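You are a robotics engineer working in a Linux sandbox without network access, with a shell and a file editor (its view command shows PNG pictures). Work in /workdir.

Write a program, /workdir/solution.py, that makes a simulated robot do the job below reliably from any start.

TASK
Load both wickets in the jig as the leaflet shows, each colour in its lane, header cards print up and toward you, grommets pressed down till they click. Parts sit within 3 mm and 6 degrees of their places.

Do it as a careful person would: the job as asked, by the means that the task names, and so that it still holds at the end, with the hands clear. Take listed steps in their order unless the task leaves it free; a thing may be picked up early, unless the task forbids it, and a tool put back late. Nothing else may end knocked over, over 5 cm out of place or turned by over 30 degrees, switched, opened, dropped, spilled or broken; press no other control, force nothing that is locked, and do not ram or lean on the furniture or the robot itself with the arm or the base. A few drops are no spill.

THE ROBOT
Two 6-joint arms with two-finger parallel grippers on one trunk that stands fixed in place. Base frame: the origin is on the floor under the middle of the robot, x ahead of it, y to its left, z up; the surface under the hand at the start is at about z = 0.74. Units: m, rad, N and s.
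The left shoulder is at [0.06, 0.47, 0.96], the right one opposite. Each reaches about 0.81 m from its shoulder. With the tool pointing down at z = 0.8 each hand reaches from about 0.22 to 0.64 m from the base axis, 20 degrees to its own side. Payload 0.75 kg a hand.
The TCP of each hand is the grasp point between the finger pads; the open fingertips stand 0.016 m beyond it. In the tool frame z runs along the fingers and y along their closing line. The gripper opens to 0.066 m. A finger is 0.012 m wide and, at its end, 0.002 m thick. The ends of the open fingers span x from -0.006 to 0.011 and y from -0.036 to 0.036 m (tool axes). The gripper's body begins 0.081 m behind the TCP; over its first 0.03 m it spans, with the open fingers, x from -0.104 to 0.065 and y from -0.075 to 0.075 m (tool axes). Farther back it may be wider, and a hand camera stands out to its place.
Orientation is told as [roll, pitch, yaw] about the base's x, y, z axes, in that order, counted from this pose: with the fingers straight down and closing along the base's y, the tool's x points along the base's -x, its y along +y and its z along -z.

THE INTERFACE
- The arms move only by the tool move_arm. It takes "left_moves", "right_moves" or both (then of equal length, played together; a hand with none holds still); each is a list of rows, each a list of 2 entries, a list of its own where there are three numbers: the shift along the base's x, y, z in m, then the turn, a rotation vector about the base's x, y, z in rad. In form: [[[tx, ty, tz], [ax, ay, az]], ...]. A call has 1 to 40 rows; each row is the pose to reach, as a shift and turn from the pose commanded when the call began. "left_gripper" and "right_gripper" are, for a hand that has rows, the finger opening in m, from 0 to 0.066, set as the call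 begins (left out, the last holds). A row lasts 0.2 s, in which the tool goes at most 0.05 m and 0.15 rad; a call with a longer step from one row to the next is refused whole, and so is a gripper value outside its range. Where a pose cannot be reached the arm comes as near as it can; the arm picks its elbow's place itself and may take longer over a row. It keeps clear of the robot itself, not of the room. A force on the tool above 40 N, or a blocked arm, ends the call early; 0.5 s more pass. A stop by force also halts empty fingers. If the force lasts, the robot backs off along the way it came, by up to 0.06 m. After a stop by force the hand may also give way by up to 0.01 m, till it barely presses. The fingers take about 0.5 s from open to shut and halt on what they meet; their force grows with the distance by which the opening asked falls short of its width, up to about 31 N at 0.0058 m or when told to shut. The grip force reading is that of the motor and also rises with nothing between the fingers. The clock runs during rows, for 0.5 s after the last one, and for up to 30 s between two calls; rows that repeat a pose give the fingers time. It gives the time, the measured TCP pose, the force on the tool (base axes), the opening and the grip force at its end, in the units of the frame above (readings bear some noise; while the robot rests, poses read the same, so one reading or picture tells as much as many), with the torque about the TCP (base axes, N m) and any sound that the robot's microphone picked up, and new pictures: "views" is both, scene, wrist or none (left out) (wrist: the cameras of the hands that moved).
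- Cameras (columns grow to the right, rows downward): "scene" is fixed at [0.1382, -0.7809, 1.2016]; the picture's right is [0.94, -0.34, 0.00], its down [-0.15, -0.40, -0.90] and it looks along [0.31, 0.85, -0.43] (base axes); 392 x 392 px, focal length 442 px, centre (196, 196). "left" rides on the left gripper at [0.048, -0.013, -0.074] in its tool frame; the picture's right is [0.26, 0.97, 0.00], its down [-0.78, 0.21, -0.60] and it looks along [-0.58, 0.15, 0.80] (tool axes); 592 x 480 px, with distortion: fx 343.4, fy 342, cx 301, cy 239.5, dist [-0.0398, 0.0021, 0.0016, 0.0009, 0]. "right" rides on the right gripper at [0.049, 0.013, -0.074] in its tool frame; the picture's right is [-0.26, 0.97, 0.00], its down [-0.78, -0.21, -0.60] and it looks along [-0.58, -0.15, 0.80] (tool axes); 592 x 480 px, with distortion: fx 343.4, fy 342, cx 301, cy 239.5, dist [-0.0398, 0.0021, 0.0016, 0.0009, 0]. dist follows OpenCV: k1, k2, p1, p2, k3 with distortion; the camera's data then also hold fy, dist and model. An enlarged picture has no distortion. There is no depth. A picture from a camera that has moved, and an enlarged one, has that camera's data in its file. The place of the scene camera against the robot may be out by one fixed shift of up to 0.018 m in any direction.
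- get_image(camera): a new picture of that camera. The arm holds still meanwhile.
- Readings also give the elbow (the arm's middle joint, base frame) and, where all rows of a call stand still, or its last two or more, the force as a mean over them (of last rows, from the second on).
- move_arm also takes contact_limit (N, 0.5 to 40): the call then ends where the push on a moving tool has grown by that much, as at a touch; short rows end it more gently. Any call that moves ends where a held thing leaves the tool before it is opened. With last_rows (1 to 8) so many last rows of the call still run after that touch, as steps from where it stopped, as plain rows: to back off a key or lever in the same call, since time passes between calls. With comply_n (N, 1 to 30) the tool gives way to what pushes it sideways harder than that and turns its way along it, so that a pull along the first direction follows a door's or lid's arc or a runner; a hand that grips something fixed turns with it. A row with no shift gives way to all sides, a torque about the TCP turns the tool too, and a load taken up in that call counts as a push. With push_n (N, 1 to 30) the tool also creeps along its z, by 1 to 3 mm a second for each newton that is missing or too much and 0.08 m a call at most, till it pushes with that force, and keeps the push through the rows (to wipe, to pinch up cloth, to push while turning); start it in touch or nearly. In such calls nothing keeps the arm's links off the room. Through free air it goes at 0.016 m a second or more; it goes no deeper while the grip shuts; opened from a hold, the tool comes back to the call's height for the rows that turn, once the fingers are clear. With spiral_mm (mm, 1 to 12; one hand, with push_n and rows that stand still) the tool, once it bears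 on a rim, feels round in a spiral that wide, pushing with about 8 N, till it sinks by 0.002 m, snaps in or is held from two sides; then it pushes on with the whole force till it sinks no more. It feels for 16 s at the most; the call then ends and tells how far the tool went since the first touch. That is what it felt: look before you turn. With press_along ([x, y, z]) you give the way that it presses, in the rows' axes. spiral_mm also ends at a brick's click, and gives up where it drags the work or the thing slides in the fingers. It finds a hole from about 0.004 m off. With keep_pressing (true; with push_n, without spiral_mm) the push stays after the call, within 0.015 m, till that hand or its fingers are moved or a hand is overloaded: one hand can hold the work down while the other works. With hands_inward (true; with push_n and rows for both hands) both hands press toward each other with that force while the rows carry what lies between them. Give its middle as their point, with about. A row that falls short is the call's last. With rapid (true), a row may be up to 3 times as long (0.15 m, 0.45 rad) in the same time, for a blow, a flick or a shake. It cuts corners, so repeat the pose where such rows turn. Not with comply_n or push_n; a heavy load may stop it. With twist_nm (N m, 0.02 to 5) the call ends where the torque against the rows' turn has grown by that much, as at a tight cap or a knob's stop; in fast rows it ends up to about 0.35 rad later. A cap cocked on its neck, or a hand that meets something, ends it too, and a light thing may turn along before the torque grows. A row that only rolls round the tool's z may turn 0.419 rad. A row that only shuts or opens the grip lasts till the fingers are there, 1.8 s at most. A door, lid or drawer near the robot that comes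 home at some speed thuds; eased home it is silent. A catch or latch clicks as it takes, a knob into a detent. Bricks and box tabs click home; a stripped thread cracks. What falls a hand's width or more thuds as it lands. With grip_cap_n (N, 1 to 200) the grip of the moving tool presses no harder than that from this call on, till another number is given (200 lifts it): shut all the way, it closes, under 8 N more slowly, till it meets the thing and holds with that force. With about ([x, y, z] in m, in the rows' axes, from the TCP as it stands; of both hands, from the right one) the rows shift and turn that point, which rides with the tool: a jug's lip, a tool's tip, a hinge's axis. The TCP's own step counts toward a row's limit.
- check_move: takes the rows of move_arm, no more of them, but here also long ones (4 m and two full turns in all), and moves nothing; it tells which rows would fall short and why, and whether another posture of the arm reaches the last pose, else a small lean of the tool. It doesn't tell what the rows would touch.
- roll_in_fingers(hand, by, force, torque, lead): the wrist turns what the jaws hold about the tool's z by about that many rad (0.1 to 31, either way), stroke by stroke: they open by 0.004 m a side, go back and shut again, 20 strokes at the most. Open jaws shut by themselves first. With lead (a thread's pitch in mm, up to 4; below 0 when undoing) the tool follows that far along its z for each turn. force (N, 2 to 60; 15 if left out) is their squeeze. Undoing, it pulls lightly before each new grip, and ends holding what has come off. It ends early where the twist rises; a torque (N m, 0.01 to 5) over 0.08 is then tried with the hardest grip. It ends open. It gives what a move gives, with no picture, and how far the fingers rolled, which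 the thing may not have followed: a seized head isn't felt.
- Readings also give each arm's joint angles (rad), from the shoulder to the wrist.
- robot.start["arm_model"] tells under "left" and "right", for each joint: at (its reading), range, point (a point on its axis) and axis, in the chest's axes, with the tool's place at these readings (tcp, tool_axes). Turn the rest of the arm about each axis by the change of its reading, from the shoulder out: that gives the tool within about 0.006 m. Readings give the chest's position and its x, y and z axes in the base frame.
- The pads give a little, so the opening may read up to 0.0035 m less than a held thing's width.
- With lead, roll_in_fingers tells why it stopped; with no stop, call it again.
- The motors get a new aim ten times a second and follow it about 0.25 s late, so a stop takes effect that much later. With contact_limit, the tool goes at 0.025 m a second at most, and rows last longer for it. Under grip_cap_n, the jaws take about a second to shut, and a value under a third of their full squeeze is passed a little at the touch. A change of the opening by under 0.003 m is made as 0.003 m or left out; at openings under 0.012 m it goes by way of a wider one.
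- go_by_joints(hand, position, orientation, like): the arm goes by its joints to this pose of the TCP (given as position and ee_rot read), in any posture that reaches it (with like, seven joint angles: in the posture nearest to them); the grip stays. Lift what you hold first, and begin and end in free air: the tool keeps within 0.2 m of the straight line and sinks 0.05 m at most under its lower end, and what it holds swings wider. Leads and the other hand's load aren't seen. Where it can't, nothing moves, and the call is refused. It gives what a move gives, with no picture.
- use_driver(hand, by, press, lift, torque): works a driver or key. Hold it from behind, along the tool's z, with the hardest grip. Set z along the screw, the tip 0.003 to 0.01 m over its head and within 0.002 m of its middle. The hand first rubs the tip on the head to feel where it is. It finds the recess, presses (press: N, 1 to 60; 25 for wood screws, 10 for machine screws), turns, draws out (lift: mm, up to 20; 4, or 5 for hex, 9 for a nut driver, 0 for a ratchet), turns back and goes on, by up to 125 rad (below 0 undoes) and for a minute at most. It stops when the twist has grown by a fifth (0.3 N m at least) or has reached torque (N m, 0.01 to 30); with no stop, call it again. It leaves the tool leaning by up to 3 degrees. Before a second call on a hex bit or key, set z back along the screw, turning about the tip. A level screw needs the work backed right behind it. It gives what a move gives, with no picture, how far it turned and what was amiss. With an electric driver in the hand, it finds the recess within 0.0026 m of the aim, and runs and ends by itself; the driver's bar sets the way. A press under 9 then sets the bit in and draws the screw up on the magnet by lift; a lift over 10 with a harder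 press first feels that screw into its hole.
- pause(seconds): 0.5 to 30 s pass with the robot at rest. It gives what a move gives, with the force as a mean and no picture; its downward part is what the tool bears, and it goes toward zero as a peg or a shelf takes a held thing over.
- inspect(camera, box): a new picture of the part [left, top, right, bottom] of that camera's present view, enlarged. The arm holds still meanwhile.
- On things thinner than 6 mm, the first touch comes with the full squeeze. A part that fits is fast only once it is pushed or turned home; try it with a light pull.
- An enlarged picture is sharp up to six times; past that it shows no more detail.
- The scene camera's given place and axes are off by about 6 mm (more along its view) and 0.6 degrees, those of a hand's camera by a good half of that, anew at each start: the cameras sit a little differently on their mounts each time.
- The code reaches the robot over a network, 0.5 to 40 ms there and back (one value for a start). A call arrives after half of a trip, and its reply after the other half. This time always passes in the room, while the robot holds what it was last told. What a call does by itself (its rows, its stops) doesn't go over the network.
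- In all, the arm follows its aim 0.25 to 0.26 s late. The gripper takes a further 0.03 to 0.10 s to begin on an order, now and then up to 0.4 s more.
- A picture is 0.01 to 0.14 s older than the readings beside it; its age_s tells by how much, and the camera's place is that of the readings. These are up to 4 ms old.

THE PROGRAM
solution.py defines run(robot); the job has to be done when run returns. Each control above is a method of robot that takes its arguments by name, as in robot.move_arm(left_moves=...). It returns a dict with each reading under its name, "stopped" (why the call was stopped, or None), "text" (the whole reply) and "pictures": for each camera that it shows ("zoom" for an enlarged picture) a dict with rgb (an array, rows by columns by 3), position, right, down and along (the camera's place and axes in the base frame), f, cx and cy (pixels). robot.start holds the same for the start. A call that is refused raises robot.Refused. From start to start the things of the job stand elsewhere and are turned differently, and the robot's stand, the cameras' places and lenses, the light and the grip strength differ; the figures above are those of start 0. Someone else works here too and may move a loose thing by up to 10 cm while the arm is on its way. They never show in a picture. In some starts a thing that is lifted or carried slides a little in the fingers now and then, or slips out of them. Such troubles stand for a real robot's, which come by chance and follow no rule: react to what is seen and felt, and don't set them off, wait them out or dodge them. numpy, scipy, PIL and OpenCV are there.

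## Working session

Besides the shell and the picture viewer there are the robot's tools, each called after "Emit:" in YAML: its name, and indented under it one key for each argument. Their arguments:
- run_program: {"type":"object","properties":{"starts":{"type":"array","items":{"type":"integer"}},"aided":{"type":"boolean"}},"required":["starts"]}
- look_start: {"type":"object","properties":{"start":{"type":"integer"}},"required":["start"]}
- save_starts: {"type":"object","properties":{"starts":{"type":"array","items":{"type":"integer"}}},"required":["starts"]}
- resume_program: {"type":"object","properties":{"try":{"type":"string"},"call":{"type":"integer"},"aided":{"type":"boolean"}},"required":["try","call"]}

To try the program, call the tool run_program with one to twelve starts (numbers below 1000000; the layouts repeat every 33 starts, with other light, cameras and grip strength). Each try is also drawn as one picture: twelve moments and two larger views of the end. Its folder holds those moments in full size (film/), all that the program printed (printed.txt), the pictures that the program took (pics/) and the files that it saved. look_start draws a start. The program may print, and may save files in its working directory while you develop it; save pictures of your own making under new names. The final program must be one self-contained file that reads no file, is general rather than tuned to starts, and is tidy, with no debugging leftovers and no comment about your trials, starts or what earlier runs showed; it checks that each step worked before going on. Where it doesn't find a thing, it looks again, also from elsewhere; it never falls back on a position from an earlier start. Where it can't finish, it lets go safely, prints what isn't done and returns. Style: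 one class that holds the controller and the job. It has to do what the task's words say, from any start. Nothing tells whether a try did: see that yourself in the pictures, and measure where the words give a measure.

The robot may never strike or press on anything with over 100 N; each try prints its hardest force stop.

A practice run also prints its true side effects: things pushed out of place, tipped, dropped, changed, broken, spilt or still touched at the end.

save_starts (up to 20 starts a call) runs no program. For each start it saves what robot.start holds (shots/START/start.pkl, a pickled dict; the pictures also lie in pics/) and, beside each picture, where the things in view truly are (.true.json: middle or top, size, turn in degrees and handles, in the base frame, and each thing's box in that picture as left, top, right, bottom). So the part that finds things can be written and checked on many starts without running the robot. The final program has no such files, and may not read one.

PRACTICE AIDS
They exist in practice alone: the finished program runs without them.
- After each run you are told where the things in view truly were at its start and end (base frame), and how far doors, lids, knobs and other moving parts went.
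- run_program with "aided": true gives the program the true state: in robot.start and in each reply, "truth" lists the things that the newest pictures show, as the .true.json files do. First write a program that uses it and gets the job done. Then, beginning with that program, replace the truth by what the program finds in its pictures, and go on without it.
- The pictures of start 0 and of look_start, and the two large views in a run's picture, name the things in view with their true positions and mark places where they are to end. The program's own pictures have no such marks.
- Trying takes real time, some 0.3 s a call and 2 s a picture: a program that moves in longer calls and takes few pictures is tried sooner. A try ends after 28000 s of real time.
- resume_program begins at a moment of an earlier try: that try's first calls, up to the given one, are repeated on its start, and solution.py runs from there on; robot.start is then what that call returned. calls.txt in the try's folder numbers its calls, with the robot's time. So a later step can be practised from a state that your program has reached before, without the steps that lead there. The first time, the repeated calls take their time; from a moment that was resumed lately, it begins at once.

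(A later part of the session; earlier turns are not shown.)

```bash
cd /workdir && sed -n 1060,1390p dev/core.py
```

```text
            best = np.argsort(-scores)[:keep]
            poses, spots = np.concatenate(poses)[best], np.repeat(spots[best], 15, 0)
            spots += self.random.normal(size=spots.shape) * scatter * np.array([1, 1, 2 / size])
        distinct = []
        while len(poses) and len(distinct) < 3:
            distinct.append(poses[0])
            poses = poses[length(middle_of(kind, poses) - middle_of(kind, poses[0])) > 0.012]
        return distinct

    def best_fit(self, kind, views, area):
        """The best fit, or None, of a thing that lies anyhow in the area: in its place, on the table or on others."""
        xs, ys = (np.arange(low - 0.1, high + 0.1, 0.002) for low, high in np.transpose(area))
        heights = ground(grid(xs, ys), self.solids(without=self.of_kind("wicket", "leaflet")))
        relief = Record(heights=np.float32(heights).reshape(len(xs), -1), corner=np.float32([xs[0], ys[0]]), cell=0.002)
        guesses = [place.pose for place in self.places if place.kind == kind and not place.thing][:1]
        for seat in seats(kind):
            guesses += self.likely_poses(kind, seat, views, area, relief)
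        fits = filter(None, (self.recognise(kind, guess, views, self.fit_anyhow, 0.003) for guess in guesses))
        return max(fits, key=lambda fit: fit.merit, default=None)

    def look_round(self, point, distance, turn):
        """Views of a point from three sides, with the known things blanked out."""
        arm = self.nearest_arm(point)
        views = [self.look_at(arm, point, distance, yaw + turn, lean) for yaw, lean in ((-0.8, -0.3), (0, -0.55), (0.8, -0.3))]
        views = [view for view in views if view]
        for view in views:
            self.mask_known(view)
        return views

    def gather(self, kind, views, area):
        """Adds a missing thing that shows in the views, if a closer look bears it out."""
        fit = self.best_fit(kind, views, area)
        if fit:
            middle = middle_of(kind, fit.pose)
            views = self.look_round(middle, 0.16 + 0.5 * np.ptp(BOXES[kind], axis=0).max(), 0.3)
            fit = views and self.best_fit(kind, views, middle[:2] + [[-0.03], [0.03]])
        if fit and fit.support > 0.65:
            self.add(kind, fit.pose, astray=True)

    def nearest_arm(self, point):
        return min(self.arms, key=lambda arm: length(apply(arm.base, arm.shoulder) - point))

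    def search(self):
        """Looks for the missing things: where one was last seen, then patch by patch over the whole table."""
        patches = apply(self.arms[0].base, grid((0.32, 0.57), np.arange(-0.46, 0.6, 0.21), [TABLE_Z]))
        patches = [self.last_seen, *patches[np.argsort(length(patches - self.last_seen))]]
        for turn, patch in product((0, 0.6), patches):
            if not self.missing() or not self.patience:
                return
            self.patience -= 1
            views, area = self.look_round(patch, 0.34, turn), patch[:2] + [[-0.14], [0.14]]
            for kind in self.missing() if views else ():
                if kind == "wicket":
                    self.check_holders()
                if kind != "leaflet" and kind in self.missing():
                    self.gather(kind, views, area)
                if kind != "grommet" and kind in self.missing():
                    self.survey(views, area, [kind])

    # ---------------------------------------------------------------- planning

    @staticmethod
    def ways(kind):
        """The turns under which a part stays the same."""
        return spin(2, np.radians(np.arange(0, 360, {"grommet": 15, "wicket": 180}.get(kind, 360))))

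    def holds(self, kind):
        """The ways to hold a part: tool poses in its frame, widths, costs and whether the camera faces the holes."""
        leans, around = np.radians(np.arange(-50, 51, 5)), np.radians(np.arange(0, 360, 15))
        if kind == "grommet":
            rows = grid([0], [0], [0.0065], around, leans, [0.014], [0])
        elif kind == "wicket":
            leans = np.radians(np.arange(-110, 111, 5))
            rows = np.vstack([grid([0], [0], [0.052, 0.07], [0, np.pi], leans, [0.036], [0]),
                              grid([0], [LEG_Y, -LEG_Y], [0.052, 0.07], around, leans, [0.004], [1.5])])
        else:
            middle = BOXES[kind][:, 0].mean()
            along = [0.004] if kind == "header" else np.arange(-0.06, 0.061, 0.015)
            rows = grid(middle + np.array(along), [0], [0.004 if kind in WADS else -0.002], [0, np.pi], leans, [0.056], [0])
            rows[:, 2] += 0.005 * abs(np.sin(rows[:, 4]))
            rows[:, 6] = ((rows[:, 0] - middle) / 0.035) ** 2
        yaws, leans, widths, costs = rows[:, 3:].T
        poses = frame(rows[:, :3]) @ spin(2, yaws) @ spin(1, -leans) @ DOWN @ frame((0, 0, 0.002 * (kind == "wicket")) - TIP)
        if kind == "wicket":  # a camera in its plane measures it badly
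            costs = costs + 4 * np.exp(-(apply(poses, EYE)[:, 0] / 0.025) ** 2)
        own = np.array([planes(block) for block in blocks(kind)])
        usable = self.room_for_hand(poses, widths, own, floor=-1) > 0.001
        return Record(poses=poses[usable], widths=widths[usable], costs=costs[usable],
                      facing=((yaws == 0) | (kind not in FLAT))[usable])

    @staticmethod
    def gape(width):
        """The opening with which the fingers pass a part of this width."""
        return min(width + 0.012, OPEN) if width else 0.0

    def room_for_hand(self, poses, widths, solids, floor=0.0):
        """The clearance of the hand at each pose, its fingers opened to pass these widths."""
        gaps = np.zeros(len(poses))
        for width in np.unique(widths):
            gaps[widths == width] = self.clearance(poses[widths == width], self.hand_spheres(self.gape(width)), solids, floor)
        return gaps

    def strain(self, arm, kind, poses, holds, solids=None, care=0.6, most_lean=MOST_LEAN):
        """The cost of each hold (columns) on a part at each pose (rows); infinite where it can't be had.

        care is the weight of the tool's lean.
        """
        tools = poses[:, None] @ holds.poses
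        q, room = self.joints_for(arm, tools)
        leans = np.arccos(np.clip(-tools[..., 2, 2], -1, 1))
        costs = 0.02 / (abs(room) + 0.02) + 0.05 * q[..., 5] ** 2 + 0.4 / q[..., 2] ** 4 + care * (leans ** 2 + 6 * leans ** 4)
        costs += sum(2 * np.exp(-(length(q - shunned) / 0.25) ** 2) for shunned in arm.shunned)
        costs[(room <= 0) | (leans > most_lean)] = np.inf
        if solids is not None:
            rows, columns = np.nonzero(costs < np.inf)
            tools, widths = tools[rows, columns], holds.widths[columns]
            bottoms = apply(poses, corners(BOXES[kind]))[rows, :, 2].min(-1)
            tips = apply(tools, finger_blocks(0)[0])[..., 2].min(-1)
            tools[:, 2, 3] += np.maximum(bottoms + 0.0015 - tips, 0)
            gaps = np.minimum(*(self.room_for_hand(raised(tools, rise), widths, solids) for rise in (0, 0.02)))
            reachable = self.joints_for(arm, raised(tools, 0.06))[1] > -0.1
            tightness = 0.0005 / (np.maximum(gaps, 0) + 0.0005) - 2000 * np.minimum(gaps, 0)
            costs[rows, columns] += np.where((gaps > -0.003) & reachable, tightness, np.inf)
        return costs

    def grasp_for(self, thing, holds, solids):
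        """The cheapest of the holds on a part where it lies, with either arm."""
        costs = [holds.costs + self.strain(arm, thing.kind, thing.pose[None], holds, solids)[0] for arm in self.arms]
        arm, hold = np.unravel_index(np.argmin(costs), np.shape(costs))
        return Record(cost=np.min(costs), arm=self.arms[arm], thing=thing, hold=holds.poses[hold], width=holds.widths[hold])

    def spots(self, kind, seat, solids):
        """Free places on the table or the jig at which a part can be put down so, and the costs of their crampedness."""
        spots = self.random.uniform((0.2, -0.3, -np.pi), (0.55, 0.4, np.pi), (12000, 3))
        poses = frame(apply(self.arms[0].base, spots * (1, 1, 0)) * (1, 1, 0), spots * (0, 0, 1))
        footing = apply(poses, np.clip(apply(seat, corners(BOXES[kind])), -0.04, 0.04))
        on_jig = ((footing > BOXES["jig"][0]) & (footing < BOXES["jig"][1]))[..., :2].all((1, 2))
        poses[on_jig, 2, 3] = JIG_TOP
        spheres = self.part_spheres(kind, seat)
        gaps = self.clearance(poses, spheres, solids, floor=-1)
        if on_jig.any():
            gaps[on_jig] = self.clearance(poses[on_jig], spheres, solids[1:], floor=-1)
        free = np.flatnonzero(gaps > 0.008)[:1500]
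        return poses[free] @ seat, 0.01 / gaps[free]

    def plan(self, thing, place, later=None):
        """The cheapest way to take a part to its place, straight or by a spot where it is put down first.

        With later, the solids that will be there when the part is due, it is only put down for now.
        """
        kind, holds, now = thing.kind, self.holds(thing.kind), self.solids(without=[thing])
        then = now if later is None else np.concatenate([now, later])
        ways, routes, picks, sets = self.ways(kind), [], {}, {}
        for arm in self.arms:
            ends = self.strain(arm, kind, place.pose @ ways, holds, then, 1.4) + np.where(holds.facing, 0, np.inf)
            picks[arm.side] = holds.costs + self.strain(arm, kind, thing.pose[None], holds, now)[0]
            sets[arm.side] = holds.costs + ends.min(0)
            costs = picks[arm.side] + ends + (0 if later is None else np.inf)
            way, hold = np.unravel_index(costs.argmin(), costs.shape)
            routes.append(Record(cost=costs.min(), arm=arm, hold=hold, way=ways[way], spot=None))
        if min(route.cost for route in routes) > DETOUR + 1:
            spots, cramped = self.spots(kind, seats(kind)[0], then)
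            for giver, taker in product(self.arms if len(spots) else [], repeat=2):
                chosen = np.arange(len(spots))
                for obstacles in (None, then):
                    first, second = (self.via(arm, kind, spots[chosen], holds, costs[arm.side], obstacles)
                                     for arm, costs in ((giver, picks), (taker, sets)))
                    costs = first.min(1) + second.min(1) + cramped[chosen] + length(spots[chosen, :3, 3] - thing.pose[:3, 3])
                    best = np.argsort(costs)[:80]
                    chosen = chosen[best]
                routes.append(Record(cost=costs[best[0]] + DETOUR, arm=giver, hold=first[best[0]].argmin(), spot=spots[chosen[0]]))
        route = min(routes, key=lambda route: route.cost)
        route.thing, route.width, route.hold = thing, holds.widths[route.hold], holds.poses[route.hold]
        return route

    def loose(self, kind):
        """The parts of a kind that aren't placed yet, from right to left."""
        return sorted((thing for thing in self.of_kind(kind) if not thing.placed), key=lambda thing: thing.pose[1, 3])

    def choose(self, place):
        """The route of the loose part that suits a place: one that is astray, else the one on the same side."""
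        things = self.loose(place.kind)
        if not things:
            raise Trouble(f"no {place.kind} was found")
        rank = sum(other.kind == place.kind and not other.thing and other.pose[1, 3] < place.pose[1, 3] for other in self.places)
        for thing in things:
            if thing.kind == "grommet" and thing.pose[2, 2] < 0.5:  # it lies on its side, so either end may come up
                cost, pose = self.plan(thing, place).cost, thing.pose
                thing.pose = pose @ frame((0, 0, BOXES["grommet"][1, 2]), (np.pi, 0, 0))
                thing.pose = pose if cost < self.plan(thing, place).cost else thing.pose
        routes = [self.plan(thing, place) for thing in things]
        costs = [length(thing.pose[:3, 3] - place.pose[:3, 3]) if place.kind in WADS else 10 * abs(n - rank)
                 for n, thing in enumerate(things)]
        return routes[np.argmin([min(route.cost, 30) + cost - 50 * route.thing.astray for route, cost in zip(routes, costs)])]

    def far_grommet(self):
        """A route that brings near a grommet which the loaded jig would put out of easy reach, or None."""
        later, holds = solids_of(self.places[:-4]), self.holds("grommet")
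        for thing, place in zip(self.loose("grommet"), sorted(self.places[-4:], key=lambda place: place.pose[1, 3])):
            now = self.solids(without=[thing])
            if self.grasp_for(thing, holds, np.concatenate([now, later])).cost > self.grasp_for(thing, holds, now).cost + 0.5:
                route = self.plan(thing, place, later)
                if route.cost < np.inf:
                    return route
        return None

    def via(self, arm, kind, spots, holds, costs, solids):
        """The costs of the holds with the strain at each spot added; only the cheapest holds are tried."""
        tried = np.argsort(costs)[:40]
        total = np.full((len(spots), len(costs)), np.inf)
        some = Record(poses=holds.poses[tried], widths=holds.widths[tried])
        total[:, tried] = costs[tried] + self.strain(arm, kind, spots, some, solids)
        return total

    # ---------------------------------------------------------------- handling

    def go_over(self, arm, pose, opening=None):
        """Travels to a tool pose in free air."""
        self.take_turn(arm)
        self.travel(arm, self.joints_for(arm, pose)[0], opening)

    def measure(self, thing, view, doubt):
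        """Measures a resting thing anew. False if it doesn't show where it was."""
        fit = self.fit_resting(thing.kind, thing.pose, [view], doubt, [thing])
        if fit.count < 15 or fit.support < (0.6 if fit.colour > 0.4 else 0.75):
            return False
        thing.pose = fit.pose
        return True

    def confirm(self, arm, thing, doubt):
        """Measures a part with the hand's camera, or strikes it. Returns the view."""
        view = self.look(arm)
        if not self.measure(thing, view, doubt):
            self.forget(thing)
            raise Trouble(f"the {thing.kind} isn't where it was")
        return view

    @staticmethod
    def shows_print(view, header):
        """Whether the line of print shows on a header's top."""
        spots = grid(np.linspace(-0.016, -0.012, 5), np.linspace(-0.018, 0.018, 73), [BOXES["header"][1, 2]])
        pixels = project(view, apply(inverse(view.camera) @ header.pose, spots)).reshape(5, -1, 2)
        shades = np.log(sample(view.image, pixels)[..., 0] + 4)
        print("   PRINT", np.percentile(abs(shades - cv2.blur(shades, (9, 1))), 60), sample(view.free, pixels).mean())
        return np.percentile(abs(shades - cv2.blur(shades, (9, 1))), 60) > 0.02

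    def reach(self, route):
        """Measures a part from close by and brings the fingers to its hold, but no deeper than what lies under them."""
        arm, thing, hold = route.arm, route.thing, route.hold
        clear = apply(thing.pose, corners(BOXES[thing.kind]))[:, 2].max() - apply(thing.pose @ hold, TIP)[2] + 0.02
        self.go_over(arm, raised(thing.pose @ hold, clear + 0.01), OPEN)
        for doubt in (0.003, 0.001):
            self.settle(arm, raised(thing.pose @ hold, clear))
            view = self.confirm(arm, thing, doubt)
        if thing.kind == "header" and not thing.blank and not self.shows_print(view, thing):
            thing.blank = True
            raise Trouble("a header lies print down")
        tips = apply(thing.pose @ hold, finger_blocks(self.gape(route.width))[:2, ::2].reshape(-1, 3))
        pose = raised(thing.pose @ hold, max((ground(tips, self.solids()) - tips[:, 2]).max() - 0.0005, 0))
        self.set_fingers(arm, self.gape(route.width))
        self.approach(arm, raised(pose, 0.005), TIP, 0.0008)
        self.sink(arm, pose, TIP)

    def grasp(self, route):
        """Shuts the fingers on a part."""
        arm, thing = route.arm, route.thing
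        self.reach(route)
        self.set_fingers(arm, 0, SQUEEZE.get(thing.kind, 200))
        for _ in range(3):
            if arm.opening > route.width + 0.002:  # the fingertips drag on what lies under them
                self.nod(arm, 0.0007)
        if not route.width - 0.0045 < arm.opening < route.width + 0.002:
            self.forget(thing)
            raise Trouble(f"the fingers missed the {thing.kind}")
        arm.grip = inverse(self.tool(arm)) @ thing.pose
        arm.grip[1, 3] = inverse(route.hold)[1, 3]
        arm.held, arm.width = thing, arm.opening

    def shove(self, thing):
        """Drags a part that the fingers can't get round into the open, with their shut tips pressed on its top."""
        kind, solids, holds = thing.kind, self.solids(without=[thing]), self.holds(thing.kind)
        shifts = grid(np.linspace(-0.04, 0.04, 9), np.linspace(-0.04, 0.04, 9), [0])
        gaps = [self.clearance(frame(share * shifts + (0, 0, 0.001)), self.part_spheres(kind, thing.pose), solids, floor=-1)
                for share in (0, 0.2, 0.5, 0.8, 1.1)]
        shifts = shifts[np.min(gaps, 0) >= np.minimum(gaps[0], 0.0005)]
        costs = [holds.costs + self.strain(arm, kind, frame(0.7 * shifts) @ thing.pose, holds, solids) for arm in self.arms]
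        costs = np.minimum(np.min(costs, (0, 2)) + 10 * length(shifts), 50 - length(shifts) - self.random.random(len(shifts)) / 50)
        yaws, leans = grid(np.radians(np.arange(0, 360, 15)), np.radians(np.arange(-40, 41, 10))).T
        tools = frame(apply(thing.pose, BOXES[kind].mean(0) * (1, 1, 2))) @ spin(2, yaws) @ spin(1, -leans) @ DOWN @ frame(-TIP)
        pushes = Record(poses=inverse(thing.pose) @ tools, widths=np.zeros(len(tools)), costs=0)
        route = self.grasp_for(thing, pushes, solids)
        if route.cost == np.inf:
            raise Trouble(f"the {kind} can't be reached")
        arm, shift = route.arm, shifts[costs.argmin()]
        self.reach(route)
        start = self.tool(arm)
        for _ in range(4):
            way = self.miss(arm, frame(shift) @ start, TIP)[:3] * (1, 1, 0) @ arm.base[:3, :3]
            if length(way) > 0.005:
                rows = [[(share * way).tolist(), [0, 0, 0]] for share in np.clip(np.linspace(-0.3, 1, 20), 0, 1)]
                self.read(self.robot.move_arm(**{arm.side + "_moves": rows}, push_n=4))
        self.anchor(arm)
        thing.pose = frame(self.miss(arm, start, TIP)[:3] * (-1, -1, 0)) @ thing.pose
        self.let_go(arm)
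        self.confirm(arm, thing, 0.01)

    def pick(self, route):
        """Takes a part up and measures how it sits in the fingers."""
        self.grasp(route)
        self.rise(route.arm, 0.035, 0.005)
        self.check_grip(route.arm, self.look(route.arm))

    def check_grip(self, arm, view):
        """Measures how the held part sits in the fingers."""
        thing, tool = arm.held, self.tool(arm, view.q)
        force = self.reply[arm.side + "_grip_force"] * (thing.kind == "grommet")
        squash = inverse(arm.grip) @ np.diag([1, 1 - SQUASH * force, 1, 1]) @ arm.grip
        fits = []
        for spread in ((0.002, 0.0007, 0.002, 0.015, 0.04, 0.015), (0.004, 0.001, 0.005, 0.03, 0.15, 0.1)):
            fits.append(self.locate(thing.kind, thing.pose @ squash, [view], spread, tool @ frame(TIP), [thing]))
        fit = fits[int(fits[1].merit > fits[0].merit + 0.04 * fits[0].count)]
        if fit.support < 0.5:
            raise Trouble(f"the {thing.kind} doesn't show in the fingers")
        thing.pose = fit.pose @ np.linalg.inv(squash)
        arm.grip = inverse(tool) @ thing.pose

    def lower(self, arm, pose):
        """Brings the held part to just over a pose, or as near to it as the fingertips allow."""
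        tips = apply(pose @ inverse(arm.grip), finger_blocks(arm.opening)[:2].reshape(-1, 3))
        bottom = apply(pose, corners(BOXES[arm.held.kind]))[:, 2].min()
        pose = raised(pose, max(bottom - tips[:, 2].min(), 0)) @ inverse(arm.grip)
```

```bash
cd /workdir && sed -n 1390,1712p dev/core.py
```

```text
        pose = raised(pose, max(bottom - tips[:, 2].min(), 0)) @ inverse(arm.grip)
        middle = apply(arm.grip, BOXES[arm.held.kind].mean(0))
        self.glide(arm, raised(pose, 0.003), 0.004)
        for _ in range(6):
            self.trim(arm, pose, middle, 0.0007, 5)
            if self.miss(arm, pose, middle)[2] > -0.002:
                return
            self.nod(arm, -0.002)

    def press(self, arm, pose):
        """Pushes the held grommet down on its line, harder step by step, and tells whether it snapped home."""
        point, snaps = arm.grip[:3, 3], self.snaps
        push = -2 * self.jacobian(arm, arm.q, point)[2] / STIFFNESS  # 2 N more
        self.set_fingers(arm, 0)
        for _ in range(20):
            self.follow(arm, [arm.command + push + self.correction(arm, pose, point)] * 2, 0.004)
            if self.snaps > snaps or self.reply[arm.side + "_wrist_force"][2] > 32:
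                break
        arm.ways = np.zeros(6)
        self.follow(arm, [arm.q + self.lead(arm.q, arm.ways)] * 2, 0.01)
        self.trim(arm, pose, point, 0.0005, 6)
        return self.snaps > snaps

    def let_go(self, arm):
        """Opens the fingers and draws them up clear of the part."""
        arm.held = None
        self.set_fingers(arm, self.gape(arm.opening + 0.002))
        self.nod(arm, 0.006)
        self.rise(arm, 0.045)
        self.set_fingers(arm, OPEN)

    def put_down(self, arm, spot):
        """Puts the held part down at a free spot."""
        self.go_over(arm, raised(spot, 0.03) @ inverse(arm.grip))
        with suppress(Trouble):
            self.check_grip(arm, self.look(arm))
        self.settle(arm, raised(spot, 0.012) @ inverse(arm.grip))
        self.lower(arm, spot)
        thing = arm.held
        self.let_go(arm)
        thing.pose, thing.astray = spot, True
        self.confirm(arm, thing, 0.002)

    def set_aside(self, arm):
        """Puts the held part down wherever it can be taken up afresh."""
        thing, solids = arm.held, self.solids(without=[arm.held])
        attitude = seats(thing.kind)[0] if thing.kind in FLAT else thing.pose
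        spots, costs = self.spots(thing.kind, grounded(thing.kind, attitude), solids)
        hold = Record(poses=inverse(arm.grip)[None], widths=np.array([arm.opening]))
        costs += self.strain(arm, thing.kind, spots, hold, solids)[:, 0]
        if np.min(costs, initial=np.inf) == np.inf:
            costs = length(spots[:, :3, 3] - thing.pose[:3, 3])
        self.rise(arm, max(0.1 - thing.pose[2, 3], 0))
        self.put_down(arm, spots[costs.argmin()])

    def measure_wicket(self, lane, view):
        """Measures how a wicket stands in its slot, from all views since it was last touched."""
        lane.views.append(view)
        guess = lane.wicket.pose
        fit = self.locate("wicket", guess, lane.views, (0.0007, 0.0005, 0.0007, 0.02, 0.04, 0.02), guess, [lane.wicket])
        if fit.support > 0.5 and fit.count > 10:
            lane.wicket.pose = fit.pose

    def mouth(self, place, way):
        """The pose at which a part begins to go onto the legs or into the slot."""
        if place.kind == "wicket":
            return raised(place.pose, JIG_TOP - SLOT_FLOOR) @ way
        wicket = place.lane.wicket.pose
        turn = wrap(2 * heading(wicket)) / 2
        leg = (place.pose[1, 3] - place.lane.y) * np.sign(wicket[1, 1])
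        return frame(apply(wicket, (0, leg, BOXES["wicket"][1, 2])), (0, 0, turn)) @ way

    def aim(self, arm, place, way):
        """Holds the part where the camera sees it beside its target, measures both, and gives the mouth."""
        kind, mouth = place.kind, self.mouth(place, way)
        ahead = -(mouth @ inverse(arm.grip))[:3, 0] * (1, 1, 0)
        ahead /= length(ahead)
        if kind in FLAT:
            height = max(mouth[2, 3] - 0.014 - BOXES[kind][1, 2], place.pose[2, 3] + 0.012)
            beside = frame((0, 0, height - mouth[2, 3]) - 0.032 * ahead) @ mouth
        else:
            beside = frame(0.014 * ahead + (0, 0, 0.008)) @ mouth
        self.go_over(arm, raised(beside, mouth[2, 3] + 0.02 - beside[2, 3]) @ inverse(arm.grip))
        self.settle(arm, beside @ inverse(arm.grip))
        view = self.look(arm)
        self.check_grip(arm, view)
        if kind == "wicket":
            fit = self.locate("jig", np.eye(4), [view], (0.001, 0.001, 0.0007, 0.002, 0.002, 0.003), mouth, self.of_kind("jig"))
            return fit.pose @ mouth if fit.support > 0.6 else mouth
        self.measure_wicket(place.lane, view)
        mouth = self.mouth(place, way)
        self.rise(arm, mouth[2, 3] + 0.012 - arm.held.pose[2, 3])
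        return mouth

    def thread(self, arm, mouth):
        """Feeds the held part through its mouth in short steps, kept on its line till it is guided or stalls."""
        pose, point = mouth @ inverse(arm.grip), arm.grip[:3, 3]
        self.settle(arm, raised(pose, 0.008), point)
        arc = arm.base[:3, :3] @ self.jacobian(arm, arm.q, point)[:3, 1]
        aimed = np.inf
        for _ in range(20):
            height = -self.miss(arm, pose, point)[2]
            if height < -0.006 or height > aimed + 0.009:
                return
            aimed = min(aimed, height) - 0.002
            if height > -0.002:
                line = frame(arc / arc[2] * (height + 0.001)) @ pose
                self.trim(arm, line, point, 0.0005 + 0.1 * max(height - 0.002, 0), 8 if height > 0.001 else 1)
            self.nod(arm, -0.002)

    def insert(self, arm, place, way):
        """Threads the held part onto the legs or into the slot.

        Where it stalls, the height of the touch tells how far the camera misjudged its distance, and it
        is tried again, a little to each side.
        """
        bias, turned = np.zeros(3), [(0, 0, 1), (0, 0, -1)] * (place.kind == "wicket")
        for ahead, aside, turn in [(0, 0, 0), (0, 0, 0), *turned, (1, 0, 0), (-1, 0, 0), (0, 1, 0), (0, -1, 0), (2, 0, 0), (-2, 0, 0)]:
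            mouth = self.aim(arm, place, way)
            offset = 0.0013 * self.tool(arm)[:3, :2] @ (ahead, aside) * (1, 1, 0)
            self.thread(arm, frame(bias + offset) @ mouth @ spin(2, 0.07 * turn))
            place.lane.views = []
            view = self.look(arm)
            self.check_grip(arm, view)
            height, sight = (arm.held.pose - mouth)[2, 3], (arm.held.pose - view.camera)[:3, 3]
            if height < -0.004:
                return
            bias = sight / min(sight[2], -0.05) * np.clip(height + 0.0007, -0.003, 0.003)
            self.nod(arm, 0.012)
            self.rise(arm, 0.012)
        raise Trouble(f"the {place.kind} doesn't go in")

    @staticmethod
    def is_threaded(thing, place):
        """Whether a part is on the legs, or in the slot, of an open place."""
        top = JIG_TOP if place.kind == "wicket" else SLOT_FLOOR + BOXES["wicket"][1, 2]
        return (thing.kind == place.kind and not place.thing and thing.pose[2, 3] < top - 0.003
                and thing.pose[2, 2] > 0.9 and length((thing.pose - place.pose)[:2, 3]) < 0.007)

    @staticmethod
    def misfit(thing, place):
        """How far a part's middle is from where it belongs."""
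        return length(middle_of(thing.kind, thing.pose) - middle_of(place.kind, place.pose))

    def seat(self, arm, place):
        """Lowers the threaded part home, presses a grommet till it snaps, lets go, and measures how it sits."""
        thing, poses = arm.held, place.pose @ self.ways(place.kind)
        pose = poses[np.argmin(abs(wrap(heading(poses) - heading(thing.pose))))]
        self.lower(arm, pose)
        if thing.kind == "grommet" and not thing.snapped:
            thing.snapped = self.press(arm, pose @ inverse(arm.grip))
        self.let_go(arm)
        thing.pose, place.tries = pose, place.tries + 1
        views = [self.look(arm), self.look_at(arm, middle_of(thing.kind, pose), 0.18, -0.7 * arm.outward, 0.1)]
        place.lane.views = [view for view in views if view]
        fit = self.fit_anyhow(thing.kind, pose, place.lane.views, 0.003 if thing.kind == "wicket" else 0.0015, [thing])
        if fit.support > 0.5:
            thing.pose = fit.pose
        if thing.kind == "wicket":
            place.lane.wicket = thing
        if place.tries == 3 or self.misfit(thing, place) < 0.0025 and thing.snapped == (thing.kind == "grommet"):
            thing.placed, place.thing = True, thing

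    # ---------------------------------------------------------------- the job

    def read_lanes(self, views):
        """Lays out the places of all parts in the leaflet's order; the labels tell each lane's colour."""
        def blueness(y):
            spots = LABEL[0] + (0, y, 0) + grid(np.linspace(0.1, 0.9, 5), np.linspace(0.1, 0.9, 9), [0]) * (LABEL[1] - LABEL[0])
            return sum(sample(self.likeness(view, "blue") - self.likeness(view, "pink"),
                              project(view, apply(inverse(view.camera), spots))[None]).sum() for view in views)

        blue = max((LANE_Y, -LANE_Y), key=blueness)
        self.lanes = [Record(y=y, colour=colour, wicket=None, views=[]) for y, colour in zip((blue, -blue), WADS)]
        self.places, height = [], SLOT_FLOOR
        for layer in ("wicket", "backing", "wad", "wad", "header", "grommet"):
            for lane, leg in product(self.lanes, (LEG_Y, -LEG_Y) if layer == "grommet" else (0,)):
                kind = lane.colour if layer == "wad" else layer
                self.places.append(Record(kind=kind, lane=lane, pose=frame((0, lane.y + leg, height)), thing=None, tries=0))
            height = JIG_TOP if layer == "wicket" else height + BOXES[kind][1, 2]

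    def get_ready(self):
        """Calibrates both arms and finds all things."""
        views = []
        for arm in self.arms:
            self.anchor(arm)
        for arm in self.arms:
            views += self.prepare_arm(arm) + self.overview(arm)
        self.add("pedestal", self.arms[0].base @ frame((0, 0, TABLE_Z)))
        self.read_lanes(views)
        self.survey(views, TABLE, self.missing())
        self.check_holders()

    def recover(self):
        """Frees the hands after a trouble."""
        for arm in self.arms:
            if arm.held and arm.opening < arm.width / 2:
                self.forget(arm.held)
                arm.held = None
            if arm.held and not any(self.is_threaded(arm.held, place) for place in self.places):
                self.set_aside(arm)
            elif arm.opening < OPEN - 0.003:
                self.let_go(arm)

    def persist(self, step, *arguments):
        """Repeats a step till it tells that it is done; a posture in which it went wrong is shunned from then on."""
        for _ in range(12):
            try:
                self.recover()
                self.search()
                if step(*arguments):
                    return
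            except (Trouble, self.robot.Refused) as trouble:
                print("Trouble:", trouble)
                self.active.shunned.append(self.active.q)
        raise Trouble("too many troubles")

    def free(self, thing):
        """Brings a part that can't be taken to its place from where it lies into a better position."""
        holds = self.holds(thing.kind)
        if thing.kind in FLAT:  # one that lies on a slant may be taken with upright fingers, too
            roll = np.arctan2(*thing.pose[2, 1:3])
            level = spin(0, -roll) @ frame((0, 0, -BOXES[thing.kind][1, 1] * abs(np.sin(roll))))
            holds = Record(poses=np.concatenate([holds.poses, level @ holds.poses]), costs=np.tile(holds.costs, 2),
                           widths=np.append(holds.widths, holds.widths * np.cos(roll)))
        route = self.grasp_for(thing, holds, self.solids(without=[thing]))
        if route.cost < np.inf:
            self.pick(route)
            self.set_aside(route.arm)
        else:
            self.shove(thing)

    def turn_over(self, thing):
        """Tips a header that lies print down past its edge and lets it fall on its other face."""
        kind, holds, solids = thing.kind, self.holds(thing.kind), self.solids(without=[thing])
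        spots, cramped = self.spots(kind, seats(kind)[0], solids)
        spots = frame((0, 0, 0.02)) @ spots[np.argsort(cramped)[:120]] @ inverse(seats(kind)[0])
        spots = np.concatenate([spots @ grounded(kind, spin(1, tilt)) for tilt in (2.0, -2.0)])
        costs = np.array([self.strain(arm, kind, thing.pose[None], holds, solids)
                          + self.strain(arm, kind, spots, holds, solids, 0.2, 1.3) for arm in self.arms])
        if costs.min() == np.inf:
            return self.free(thing)
        arm, spot, hold = np.unravel_index(costs.argmin(), costs.shape)
        self.pick(Record(arm=self.arms[arm], thing=thing, hold=holds.poses[hold], width=holds.widths[hold]))
        self.put_down(self.arms[arm], spots[spot])

    def fetch_grommet(self):
        """Brings one far grommet near. True when there is none."""
        route = self.far_grommet()
        if route:
            self.pick(route)
            self.put_down(route.arm, route.spot)
        return not route

    def fill(self, place):
        """Does the next step toward having a part in a place. True when it is in."""
        for thing in self.loose(place.kind):
            if self.is_threaded(thing, place):
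                route = self.grasp_for(thing, self.holds(thing.kind), self.solids(without=[thing]))
                self.grasp(route)
                self.seat(route.arm, place)
                return thing.placed
        route = self.choose(place)
        if route.thing.blank:
            self.turn_over(route.thing)
        elif route.cost == np.inf:
            self.free(route.thing)
        elif route.spot is None:
            self.pick(route)
            self.insert(route.arm, place, route.way)
            self.seat(route.arm, place)
        else:
            self.pick(route)
            self.put_down(route.arm, route.spot)
        return route.thing.placed

    def review(self):
        """Measures once more all that shows of the loaded parts."""
        for lane in self.lanes:
            target = np.array([-0.04, lane.y, 0.06])
            views = [self.look_at(self.nearest_arm(target), target, 0.24, yaw, -0.1) for yaw in (-0.6, 0.6)]
            views = [view for view in views if view]
            for thing in (place.thing for place in self.places if place.lane is lane and views):
                fit = self.fit_anyhow(thing.kind, thing.pose, views, 0.0007, [thing])
                if fit.support > 0.7 and fit.count > 40:
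                    thing.pose = fit.pose

    def report(self):
        """Prints what isn't done."""
        faults = [] if self.places else ["nothing is loaded"]
        for place in self.places:
            name = f"the {place.kind} at height {place.pose[2, 3]:.3f} m in the {place.lane.colour} lane"
            if not place.thing:
                faults.append(f"{name} is missing")
            elif self.misfit(place.thing, place) > 0.003:
                faults.append(f"{name} is {1000 * self.misfit(place.thing, place):.0f} mm off")
            elif place.kind == "grommet" and not place.thing.snapped:
                faults.append(f"{name} didn't click")
        print("Not done: " + "; ".join(faults) if faults else "Done: both wickets are loaded.")

    def run(self):
        """Does the whole job and takes the hands away."""
        failures = (Trouble, self.robot.Refused)
        try:
            self.get_ready()
            for place in self.places:
                if place.kind != "grommet":
                    self.persist(self.fetch_grommet)
                self.persist(self.fill, place)
            self.review()
        except failures as trouble:
            print("Giving up:", trouble)
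            with suppress(*failures):
                self.recover()
        for arm in self.arms:
            with suppress(*failures):
                self.park(arm)
        self.report()


def run(robot):
    WicketLoader(robot).run()
```

```bash
cd /workdir && cat dev/harness.py && cat dev/e2.py && cat dev/e7.py && cat dev/w2.py | head -80
```

```text
# ======================= DEV HARNESS =======================
import pickle, time, traceback, sys
np.set_printoptions(precision=4, suppress=True, linewidth=200)
class Tap:
    """logs all calls; pictures are stored in the run's pics folder anyway"""
    def __init__(s, robot):
        s._r = robot; s.start = robot.start; s.Refused = robot.Refused; s.log = [('start', {}, s.strip(robot.start))]
    def strip(s, r):
        d = dict(r); d['pictures'] = {k: {a: b for a, b in p.items() if a != 'rgb'} for k, p in r.get('pictures', {}).items()}
        return d
    def __getattr__(s, name):
        f = getattr(s._r, name)
        def g(**k):
            try: r = f(**k)
            except s.Refused as e:
                s.log.append((name, k, {'refused': str(e)})); print('REFUSED', name, e); raise
            s.log.append((name, k, s.strip(r)))
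            if r.get('stopped'): print('  [%d] STOPPED' % (len(s.log) - 1), r['stopped'])
            odd = [x[:120] for x in r.get('text', '').split('\n') if x and not x.startswith(('left', 'right', 'chest', 'time', 'truth', 'stopped', 'stops so far', 'force stops', 'taken', 'heard: snap'))]
            if odd: print('  [%d] TEXT' % (len(s.log) - 1), odd)
            return r
        return g
def draw(view, kind, pose, solids=np.zeros((0, 6, 4)), im=None, col=(0, 255, 0)):
    if im is None: im = np.ascontiguousarray(np.clip(view.image * (0.6 + 0.4 * view.free[..., None]), 0, 255).astype('u1'))
    P, D = WicketLoader.visible_edges(view, kind, pose, solids, 5)
    for u in project(view, apply(inverse(view.camera) @ pose, P)):
        if abs(u).max() < 2000: cv2.circle(im, (int(u[0] + .5), int(u[1] + .5)), 0, col, -1)
    return im
def desc(r):
    h=r.hold; x=-h[:3,0]; tip=apply(h,TIP)
    yaw=np.degrees(np.arctan2(-h[0,1],h[1,1])); lean=np.degrees(np.arcsin(x[2]))
    return '%s %s c%.1f y%.0f l%.0f at(%.0f,%.0f,%.0f)%s'%(r.thing.kind[:4],r.arm.side[0],r.cost,yaw,lean,*(tip*1e3),'' if r.spot is None else ' VIA(%.0f,%.0f,%.0f,%.0f)'%(*(r.spot[:3,3]*1e3),np.degrees(heading(r.spot))))
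def six(T):
    d=twist(T); return '(%.1f %.1f %.1f|%.1f %.1f %.1f)'%(*(d[:3]*1e3),*np.degrees(d[3:]))
class Dev(WicketLoader):
    verbose = True
    fits = None
    def n(s): return len(s.robot.log) - 1
    def look(s, arm):
        v = super().look(arm); v.n = s.n(); return v
    def locate(s, kind, guess, views, spread, *a, **k):
        t = time.time(); f = super().locate(kind, guess, views, spread, *a, **k)
        if s.fits is None: s.fits = []
        s.fits.append(dict(kind=kind, guess=guess, pose=f.pose, support=f.support, views=[(v.n, v.arm.side, v.camera.copy(), v.focal, v.centre) for v in views]))
        if s.verbose:
            print('  [%d] #%d %s %s s%.2f n%d c%.1f %s' % (s.n(), len(s.fits) - 1, sys._getframe(1).f_code.co_name[:9], kind[:4], f.support, f.count, f.colour, six(inverse(guess) @ f.pose)))
        return f
    def truth_of(s, thing):
        if getattr(s, 'slot', None) is None: s.slot = inverse(s.arms[0].base)[:3, 3]; s.slot = np.array([0.48 if s.slot[0] < 0.505 else 0.53, round(s.slot[1] / 0.05) * 0.05, 0.74])
        key = {'holder': 'holder', 'leaflet': 'leaflet', 'rest': 'rest'}.get(thing.kind, thing.kind)
        c = s.slot + middle_of(thing.kind, thing.pose)
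        for l in s.robot.log[::-1]:
            if l[2].get('pictures'):
                T = [t for t in l[2].get('truth') or [] if key in t['name']]
                if T:
                    t = min(T, key=lambda t: length(c - t['centre'])); return 'true%s y%.0f t%.0f' % (((t['centre'] - c) * 1e3).round(), t['yaw'] + 90, t['tilt'])
                return ''
        return ''
    def add(s, kind, pose, astray=False):
        t = super().add(kind, pose, astray)
        if astray: print('  [%d] FOUND' % s.n(), kind, (middle_of(kind, pose) * 1e3).round(), 'y%.0f t%.0f' % (np.degrees(heading(pose)), np.degrees(np.arccos(pose[2, 2]))), s.truth_of(t))
        return t
    def best_fit(s, kind, views, area):
        t = time.time(); n = len(s.fits or []); f = super().best_fit(kind, views, area)
        print('  [%d] best_fit %s %.0fs #%d' % (s.n(), kind, time.time() - t, n), ' '.join('%.2f' % f['support'] for f in s.fits[n:]), '-> %.2f' % f.support if f else '')
        s.extra = getattr(s, 'extra', None) or []
        s.extra.append(dict(kind=kind, area=area, views=[(v.n, v.arm.side, v.q, v.opening) for v in views], things=[dict(vars(t)) for t in s.things], places=[(p.kind, p.pose) for p in s.places if not p.thing],
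                            arms=[{k: getattr(a, k) for k in ('base', 'offsets', 'mount', 'table_colour')} for a in s.arms]))
        return f
    def fill(s, place):
        s.verbose = place.kind in VERBOSE; s.at = [p is place for p in s.places].index(True)
        return super().fill(place)
    def travel(s, arm, goal, opening=None):
        drops = s.__dict__.setdefault('drops', {k: list(v) for k, v in globals().get('DROPS', {}).items()}); at = getattr(s, 'at', None)
        if arm.held and drops.get(at):
            share = drops[at].pop(0); follow = s.follow
            def cut(arm, wp, stride, opening):
                wp = np.array(wp); path = np.vstack([np.linspace(a, b, 20) for a, b in zip(wp, wp[1:])])
                d = np.cumsum(np.append(0, length(np.diff(s.tool(arm, path)[:, :2, 3], axis=0)) + 1e-5))
                follow(arm, list(path[:max(2, np.searchsorted(d, share * d[-1]))][::5]), stride)
            s.follow = cut
            try: super().travel(arm, goal, opening)
            finally: del s.follow
            print('  [%d] DROP' % s.n(), arm.held.kind, (middle_of(arm.held.kind, arm.held.pose) * 1e3).round())
            s.set_fingers(arm, min(arm.opening + 0.012, OPEN)); s.set_fingers(arm, 0)
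            raise Trouble('dropped')
        super().travel(arm, goal, opening)
    def grasp(s, r):
        print('[%d] PICK' % s.n(), desc(r) if hasattr(r, 'spot') else 'AGAIN ' + r.thing.kind); return super().grasp(r)
    def shows_print(s, view, header):
        r = super().shows_print(view, header)
        if globals().get('FLIP') and not getattr(s, 'flipped', 0): s.flipped = 1; return False
        return r
    def put_down(s, arm, spot):
        print('  [%d] put_down' % s.n(), six(spot)); super().put_down(arm, spot)
    def shove(s, thing):
        p = thing.pose; print('[%d] SHOVE' % s.n()); super().shove(thing); print('  [%d] shoved' % s.n(), six(inverse(p) @ thing.pose))
    def seat(s, arm, place):
        t = arm.held; super().seat(arm, place); f = s.fits[-1]
        print('  [%d] seated' % s.n(), ((middle_of(t.kind, t.pose) - middle_of(t.kind, place.pose)) * 1e3).round(1), 's%.2f' % f['support'], s.truth_of(t), 'snap' * t.snapped)
    def thread(s, arm, mouth):
        n = s.n(); super().thread(arm, mouth)
        print('  [%d] thread x%d (%.1f %.1f %.1f)' % (s.n(), s.n() - n, *((arm.held.pose - mouth)[:3, 3] * 1e3)))
    def lower(s, arm, pose):
        n = s.n(); super().lower(arm, pose)
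        if s.verbose: print('  [%d] lower x%d (%.1f %.1f %.1f)' % (s.n(), s.n() - n, *((arm.held.pose - pose)[:3, 3] * 1e3)), s.reply[arm.side + '_wrist_force'])
    def follow(s, arm, *a, **k):
        super().follow(arm, *a, **k); who = sys._getframe(1).f_code.co_name
        if s.verbose and who == 'press' or who == 'shove': print('  [%d] %s' % (s.n(), who), ((arm.held.pose[:3, 3] if arm.held else apply(s.tool(arm), TIP)) * 1e3).round(1), s.reply[arm.side + '_wrist_force'])
    def read(s, reply):
        r = super().read(reply)
        if sys._getframe(1).f_code.co_name == 'shove': print('  [%d] shove' % s.n(), (apply(s.tool(s.active), TIP) * 1e3).round(1), s.reply[s.active.side + '_wrist_force'])
        return r
    def set_fingers(s, arm, o, *a):
        super().set_fingers(arm, o, *a)
        if s.verbose and o == 0: print('  [%d] shut %.1f mm %.0f N' % (s.n(), arm.opening * 1e3, s.reply[arm.side + '_grip_force']))
_print = print; LINES = []
def print(*a): LINES.append(' '.join(map(str, a)))
def restore(tap):
    import base64, zlib
    job = Dev.__new__(Dev); job.__dict__.update(pickle.loads(zlib.decompress(base64.b64decode(STATE)))); job.robot = tap
    for arm in job.arms: arm.rectify = Dev.describe_arm(arm.side, job.start0).rectify
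    job.read(tap.start); job.get_ready = lambda: None
    fill = job.fill; job.fill = lambda place: bool(place.thing) or fill(place)
    return job
def run(robot):
    tap = Tap(robot); job = restore(tap) if 'STATE' in globals() else Dev(tap); t = time.time(); LINES.clear()
    try: experiment(job)
    except Exception: print(traceback.format_exc()); _print(LINES[-1][-600:])
    finally:
        if type(robot).__name__ == 'Fake': _print('\n'.join(LINES))
    _print('real %.0f s' % (time.time() - t), [x[:70] for x in LINES if x.startswith(('Trouble', 'Giving', 'Not done', 'Done'))][:8])
    if type(robot).__name__ != 'Fake':
        open('dev.txt', 'w').write('\n'.join(LINES) + '\n')
        pickle.dump(dict(log=tap.log, fits=job.fits, extra=getattr(job, 'extra', None)), open('log.pkl', 'wb'))
    return job
VERBOSE = ()
class Enough(BaseException): pass
def experiment(job):
    job.verbose = False; old = job.recover; job.patience = 25
    def recover():
        if sum('SHOVE' in x or x.startswith('Trouble') for x in LINES) > 9: raise Enough
        old()
    job.recover = recover
    with suppress(Enough): job.run()
    job.robot.get_image(camera='scene')
VERBOSE = ()
FLIP = True
class Enough(BaseException): pass
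def experiment(job):
    job.verbose = False; old = job.recover; job.patience = 25
    r = np.random.default_rng(int(1e4 * abs(job.robot.start['left_position'][0])))
    job.drops = {int(r.integers(0, 2)): [r.uniform(.1, .9)], int(r.integers(2, 8)): [r.uniform(.1, .9)], int(r.integers(10, 14)): [r.uniform(.1, .9)]}
    def recover():
        if sum('SHOVE' in x or x.startswith('Trouble') for x in LINES) > 16: raise Enough
        old()
    job.recover = recover
    with suppress(Enough): job.run()
    job.robot.get_image(camera='scene')
from wick import *
import time
rng=np.random.default_rng(1)
def inhand(job,c,views,guess):
    t=m.Record(kind='wicket',pose=guess); arm=views[0].arm; arm.held=t; arm.grip=m.inverse(c['tool'])@guess
    job.tool=lambda a,q=None:c['tool']; views[0].q=None; job.reply={'left_grip_force':30,'right_grip_force':30}
    try: job.check_grip(arm,views[0])
    except m.Trouble: return None
    return t.pose
R=[];k=0
for job,c,views in cases():
    if c['who'][1] not in('aim','insert','pick'): continue
    k+=1
    if c['run'][-1] in '246' and c['who'][1]=='insert': continue
    if c['run'][-1]=='2' and c['n']>165: continue
    # a guess near the truth, then slid
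    e=err(c,c['pose']); good=m.frame(-e[:3]*1e-3*(abs(e[:3])>1.5))@c['pose']@m.spin(2,-np.radians(e[3])*(abs(e[3])>1.5))
    piv=c['tool']@m.frame(m.TIP); row=[]
    for g in [c['guess']]+[piv@m.frame(rng.normal(size=3)*(.002,0,.003),rng.normal(size=3)*(.005,.05,.08))@m.inverse(piv)@good for _ in range(2)]:
        p=inhand(job,c,views,g); row.append(err(c,p) if p is not None else np.full(4,99))
    R.append(row)
    bad=[(abs(r)>(2,2,2.5,2.5)).any() for r in row]
    if any(bad) and len(sys.argv)>1: print(c['run'][4:],c['n'],c['who'][1],*[r.round().astype(int) for r in row])
R=np.array(R); bad=(abs(R)>(2,2,2.5,2.5)).any(-1); print(len(R),'bad',bad.sum(0),'rms real',np.sqrt((np.clip(R[:,0],-5,5)**2).mean(0)).round(2),'slid',np.sqrt((np.clip(R[:,1:],-5,5)**2).mean((0,1))).round(2))
```

```bash
cd /workdir && ls runs | tail -12 && for r in runs/034_*; do echo == $r; grep -n -i -E "trouble|PRINT|DROP|FLIP|giving|Done|Error" $r/printed.txt | head -40 | cut -c1-170; done
```

```text
033_start4
033_start5
033_start6
033_start7
033_start8
033_start9
034_start10
034_start11
034_start12
034_start13
034_start2
034_start5
== runs/034_start10
1:real 766 s ['Trouble: dropped', "Trouble: the wicket isn't where it was", 'Trouble: the left arm was stopped: stopped in row 1 (left hand): the f', "Trouble: the wicket
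== runs/034_start11
1:real 299 s ['Trouble: dropped', "Trouble: the wicket isn't where it was", "Trouble: the wicket isn't where it was", "Trouble: the wicket can't be reached", "Trouble: th
== runs/034_start12
1:real 644 s ['Trouble: dropped', 'Trouble: no wicket was found', 'Trouble: no wicket was found', 'Trouble: no wicket was found', 'Trouble: no wicket was found', 'Trouble
== runs/034_start13
13:ValueError: cannot convert float NaN to integer
15:real 835 s ['Trouble: dropped', 'Trouble: the left arm was stopped: stopped in row 1 (left hand): the f', 'Trouble: the left arm was stopped: stopped in row 7 (left ha
== runs/034_start2
1:real 763 s ['Trouble: dropped', 'Trouble: the left arm was stopped: stopped in row 9 (left hand): the h', "Trouble: the backing isn't where it was", 'Trouble: dropped',
== runs/034_start5
1:real 387 s ['Trouble: dropped', "Trouble: the wicket can't be reached", "Trouble: the wicket can't be reached", "Trouble: the wicket can't be reached", "Trouble: the wi
```

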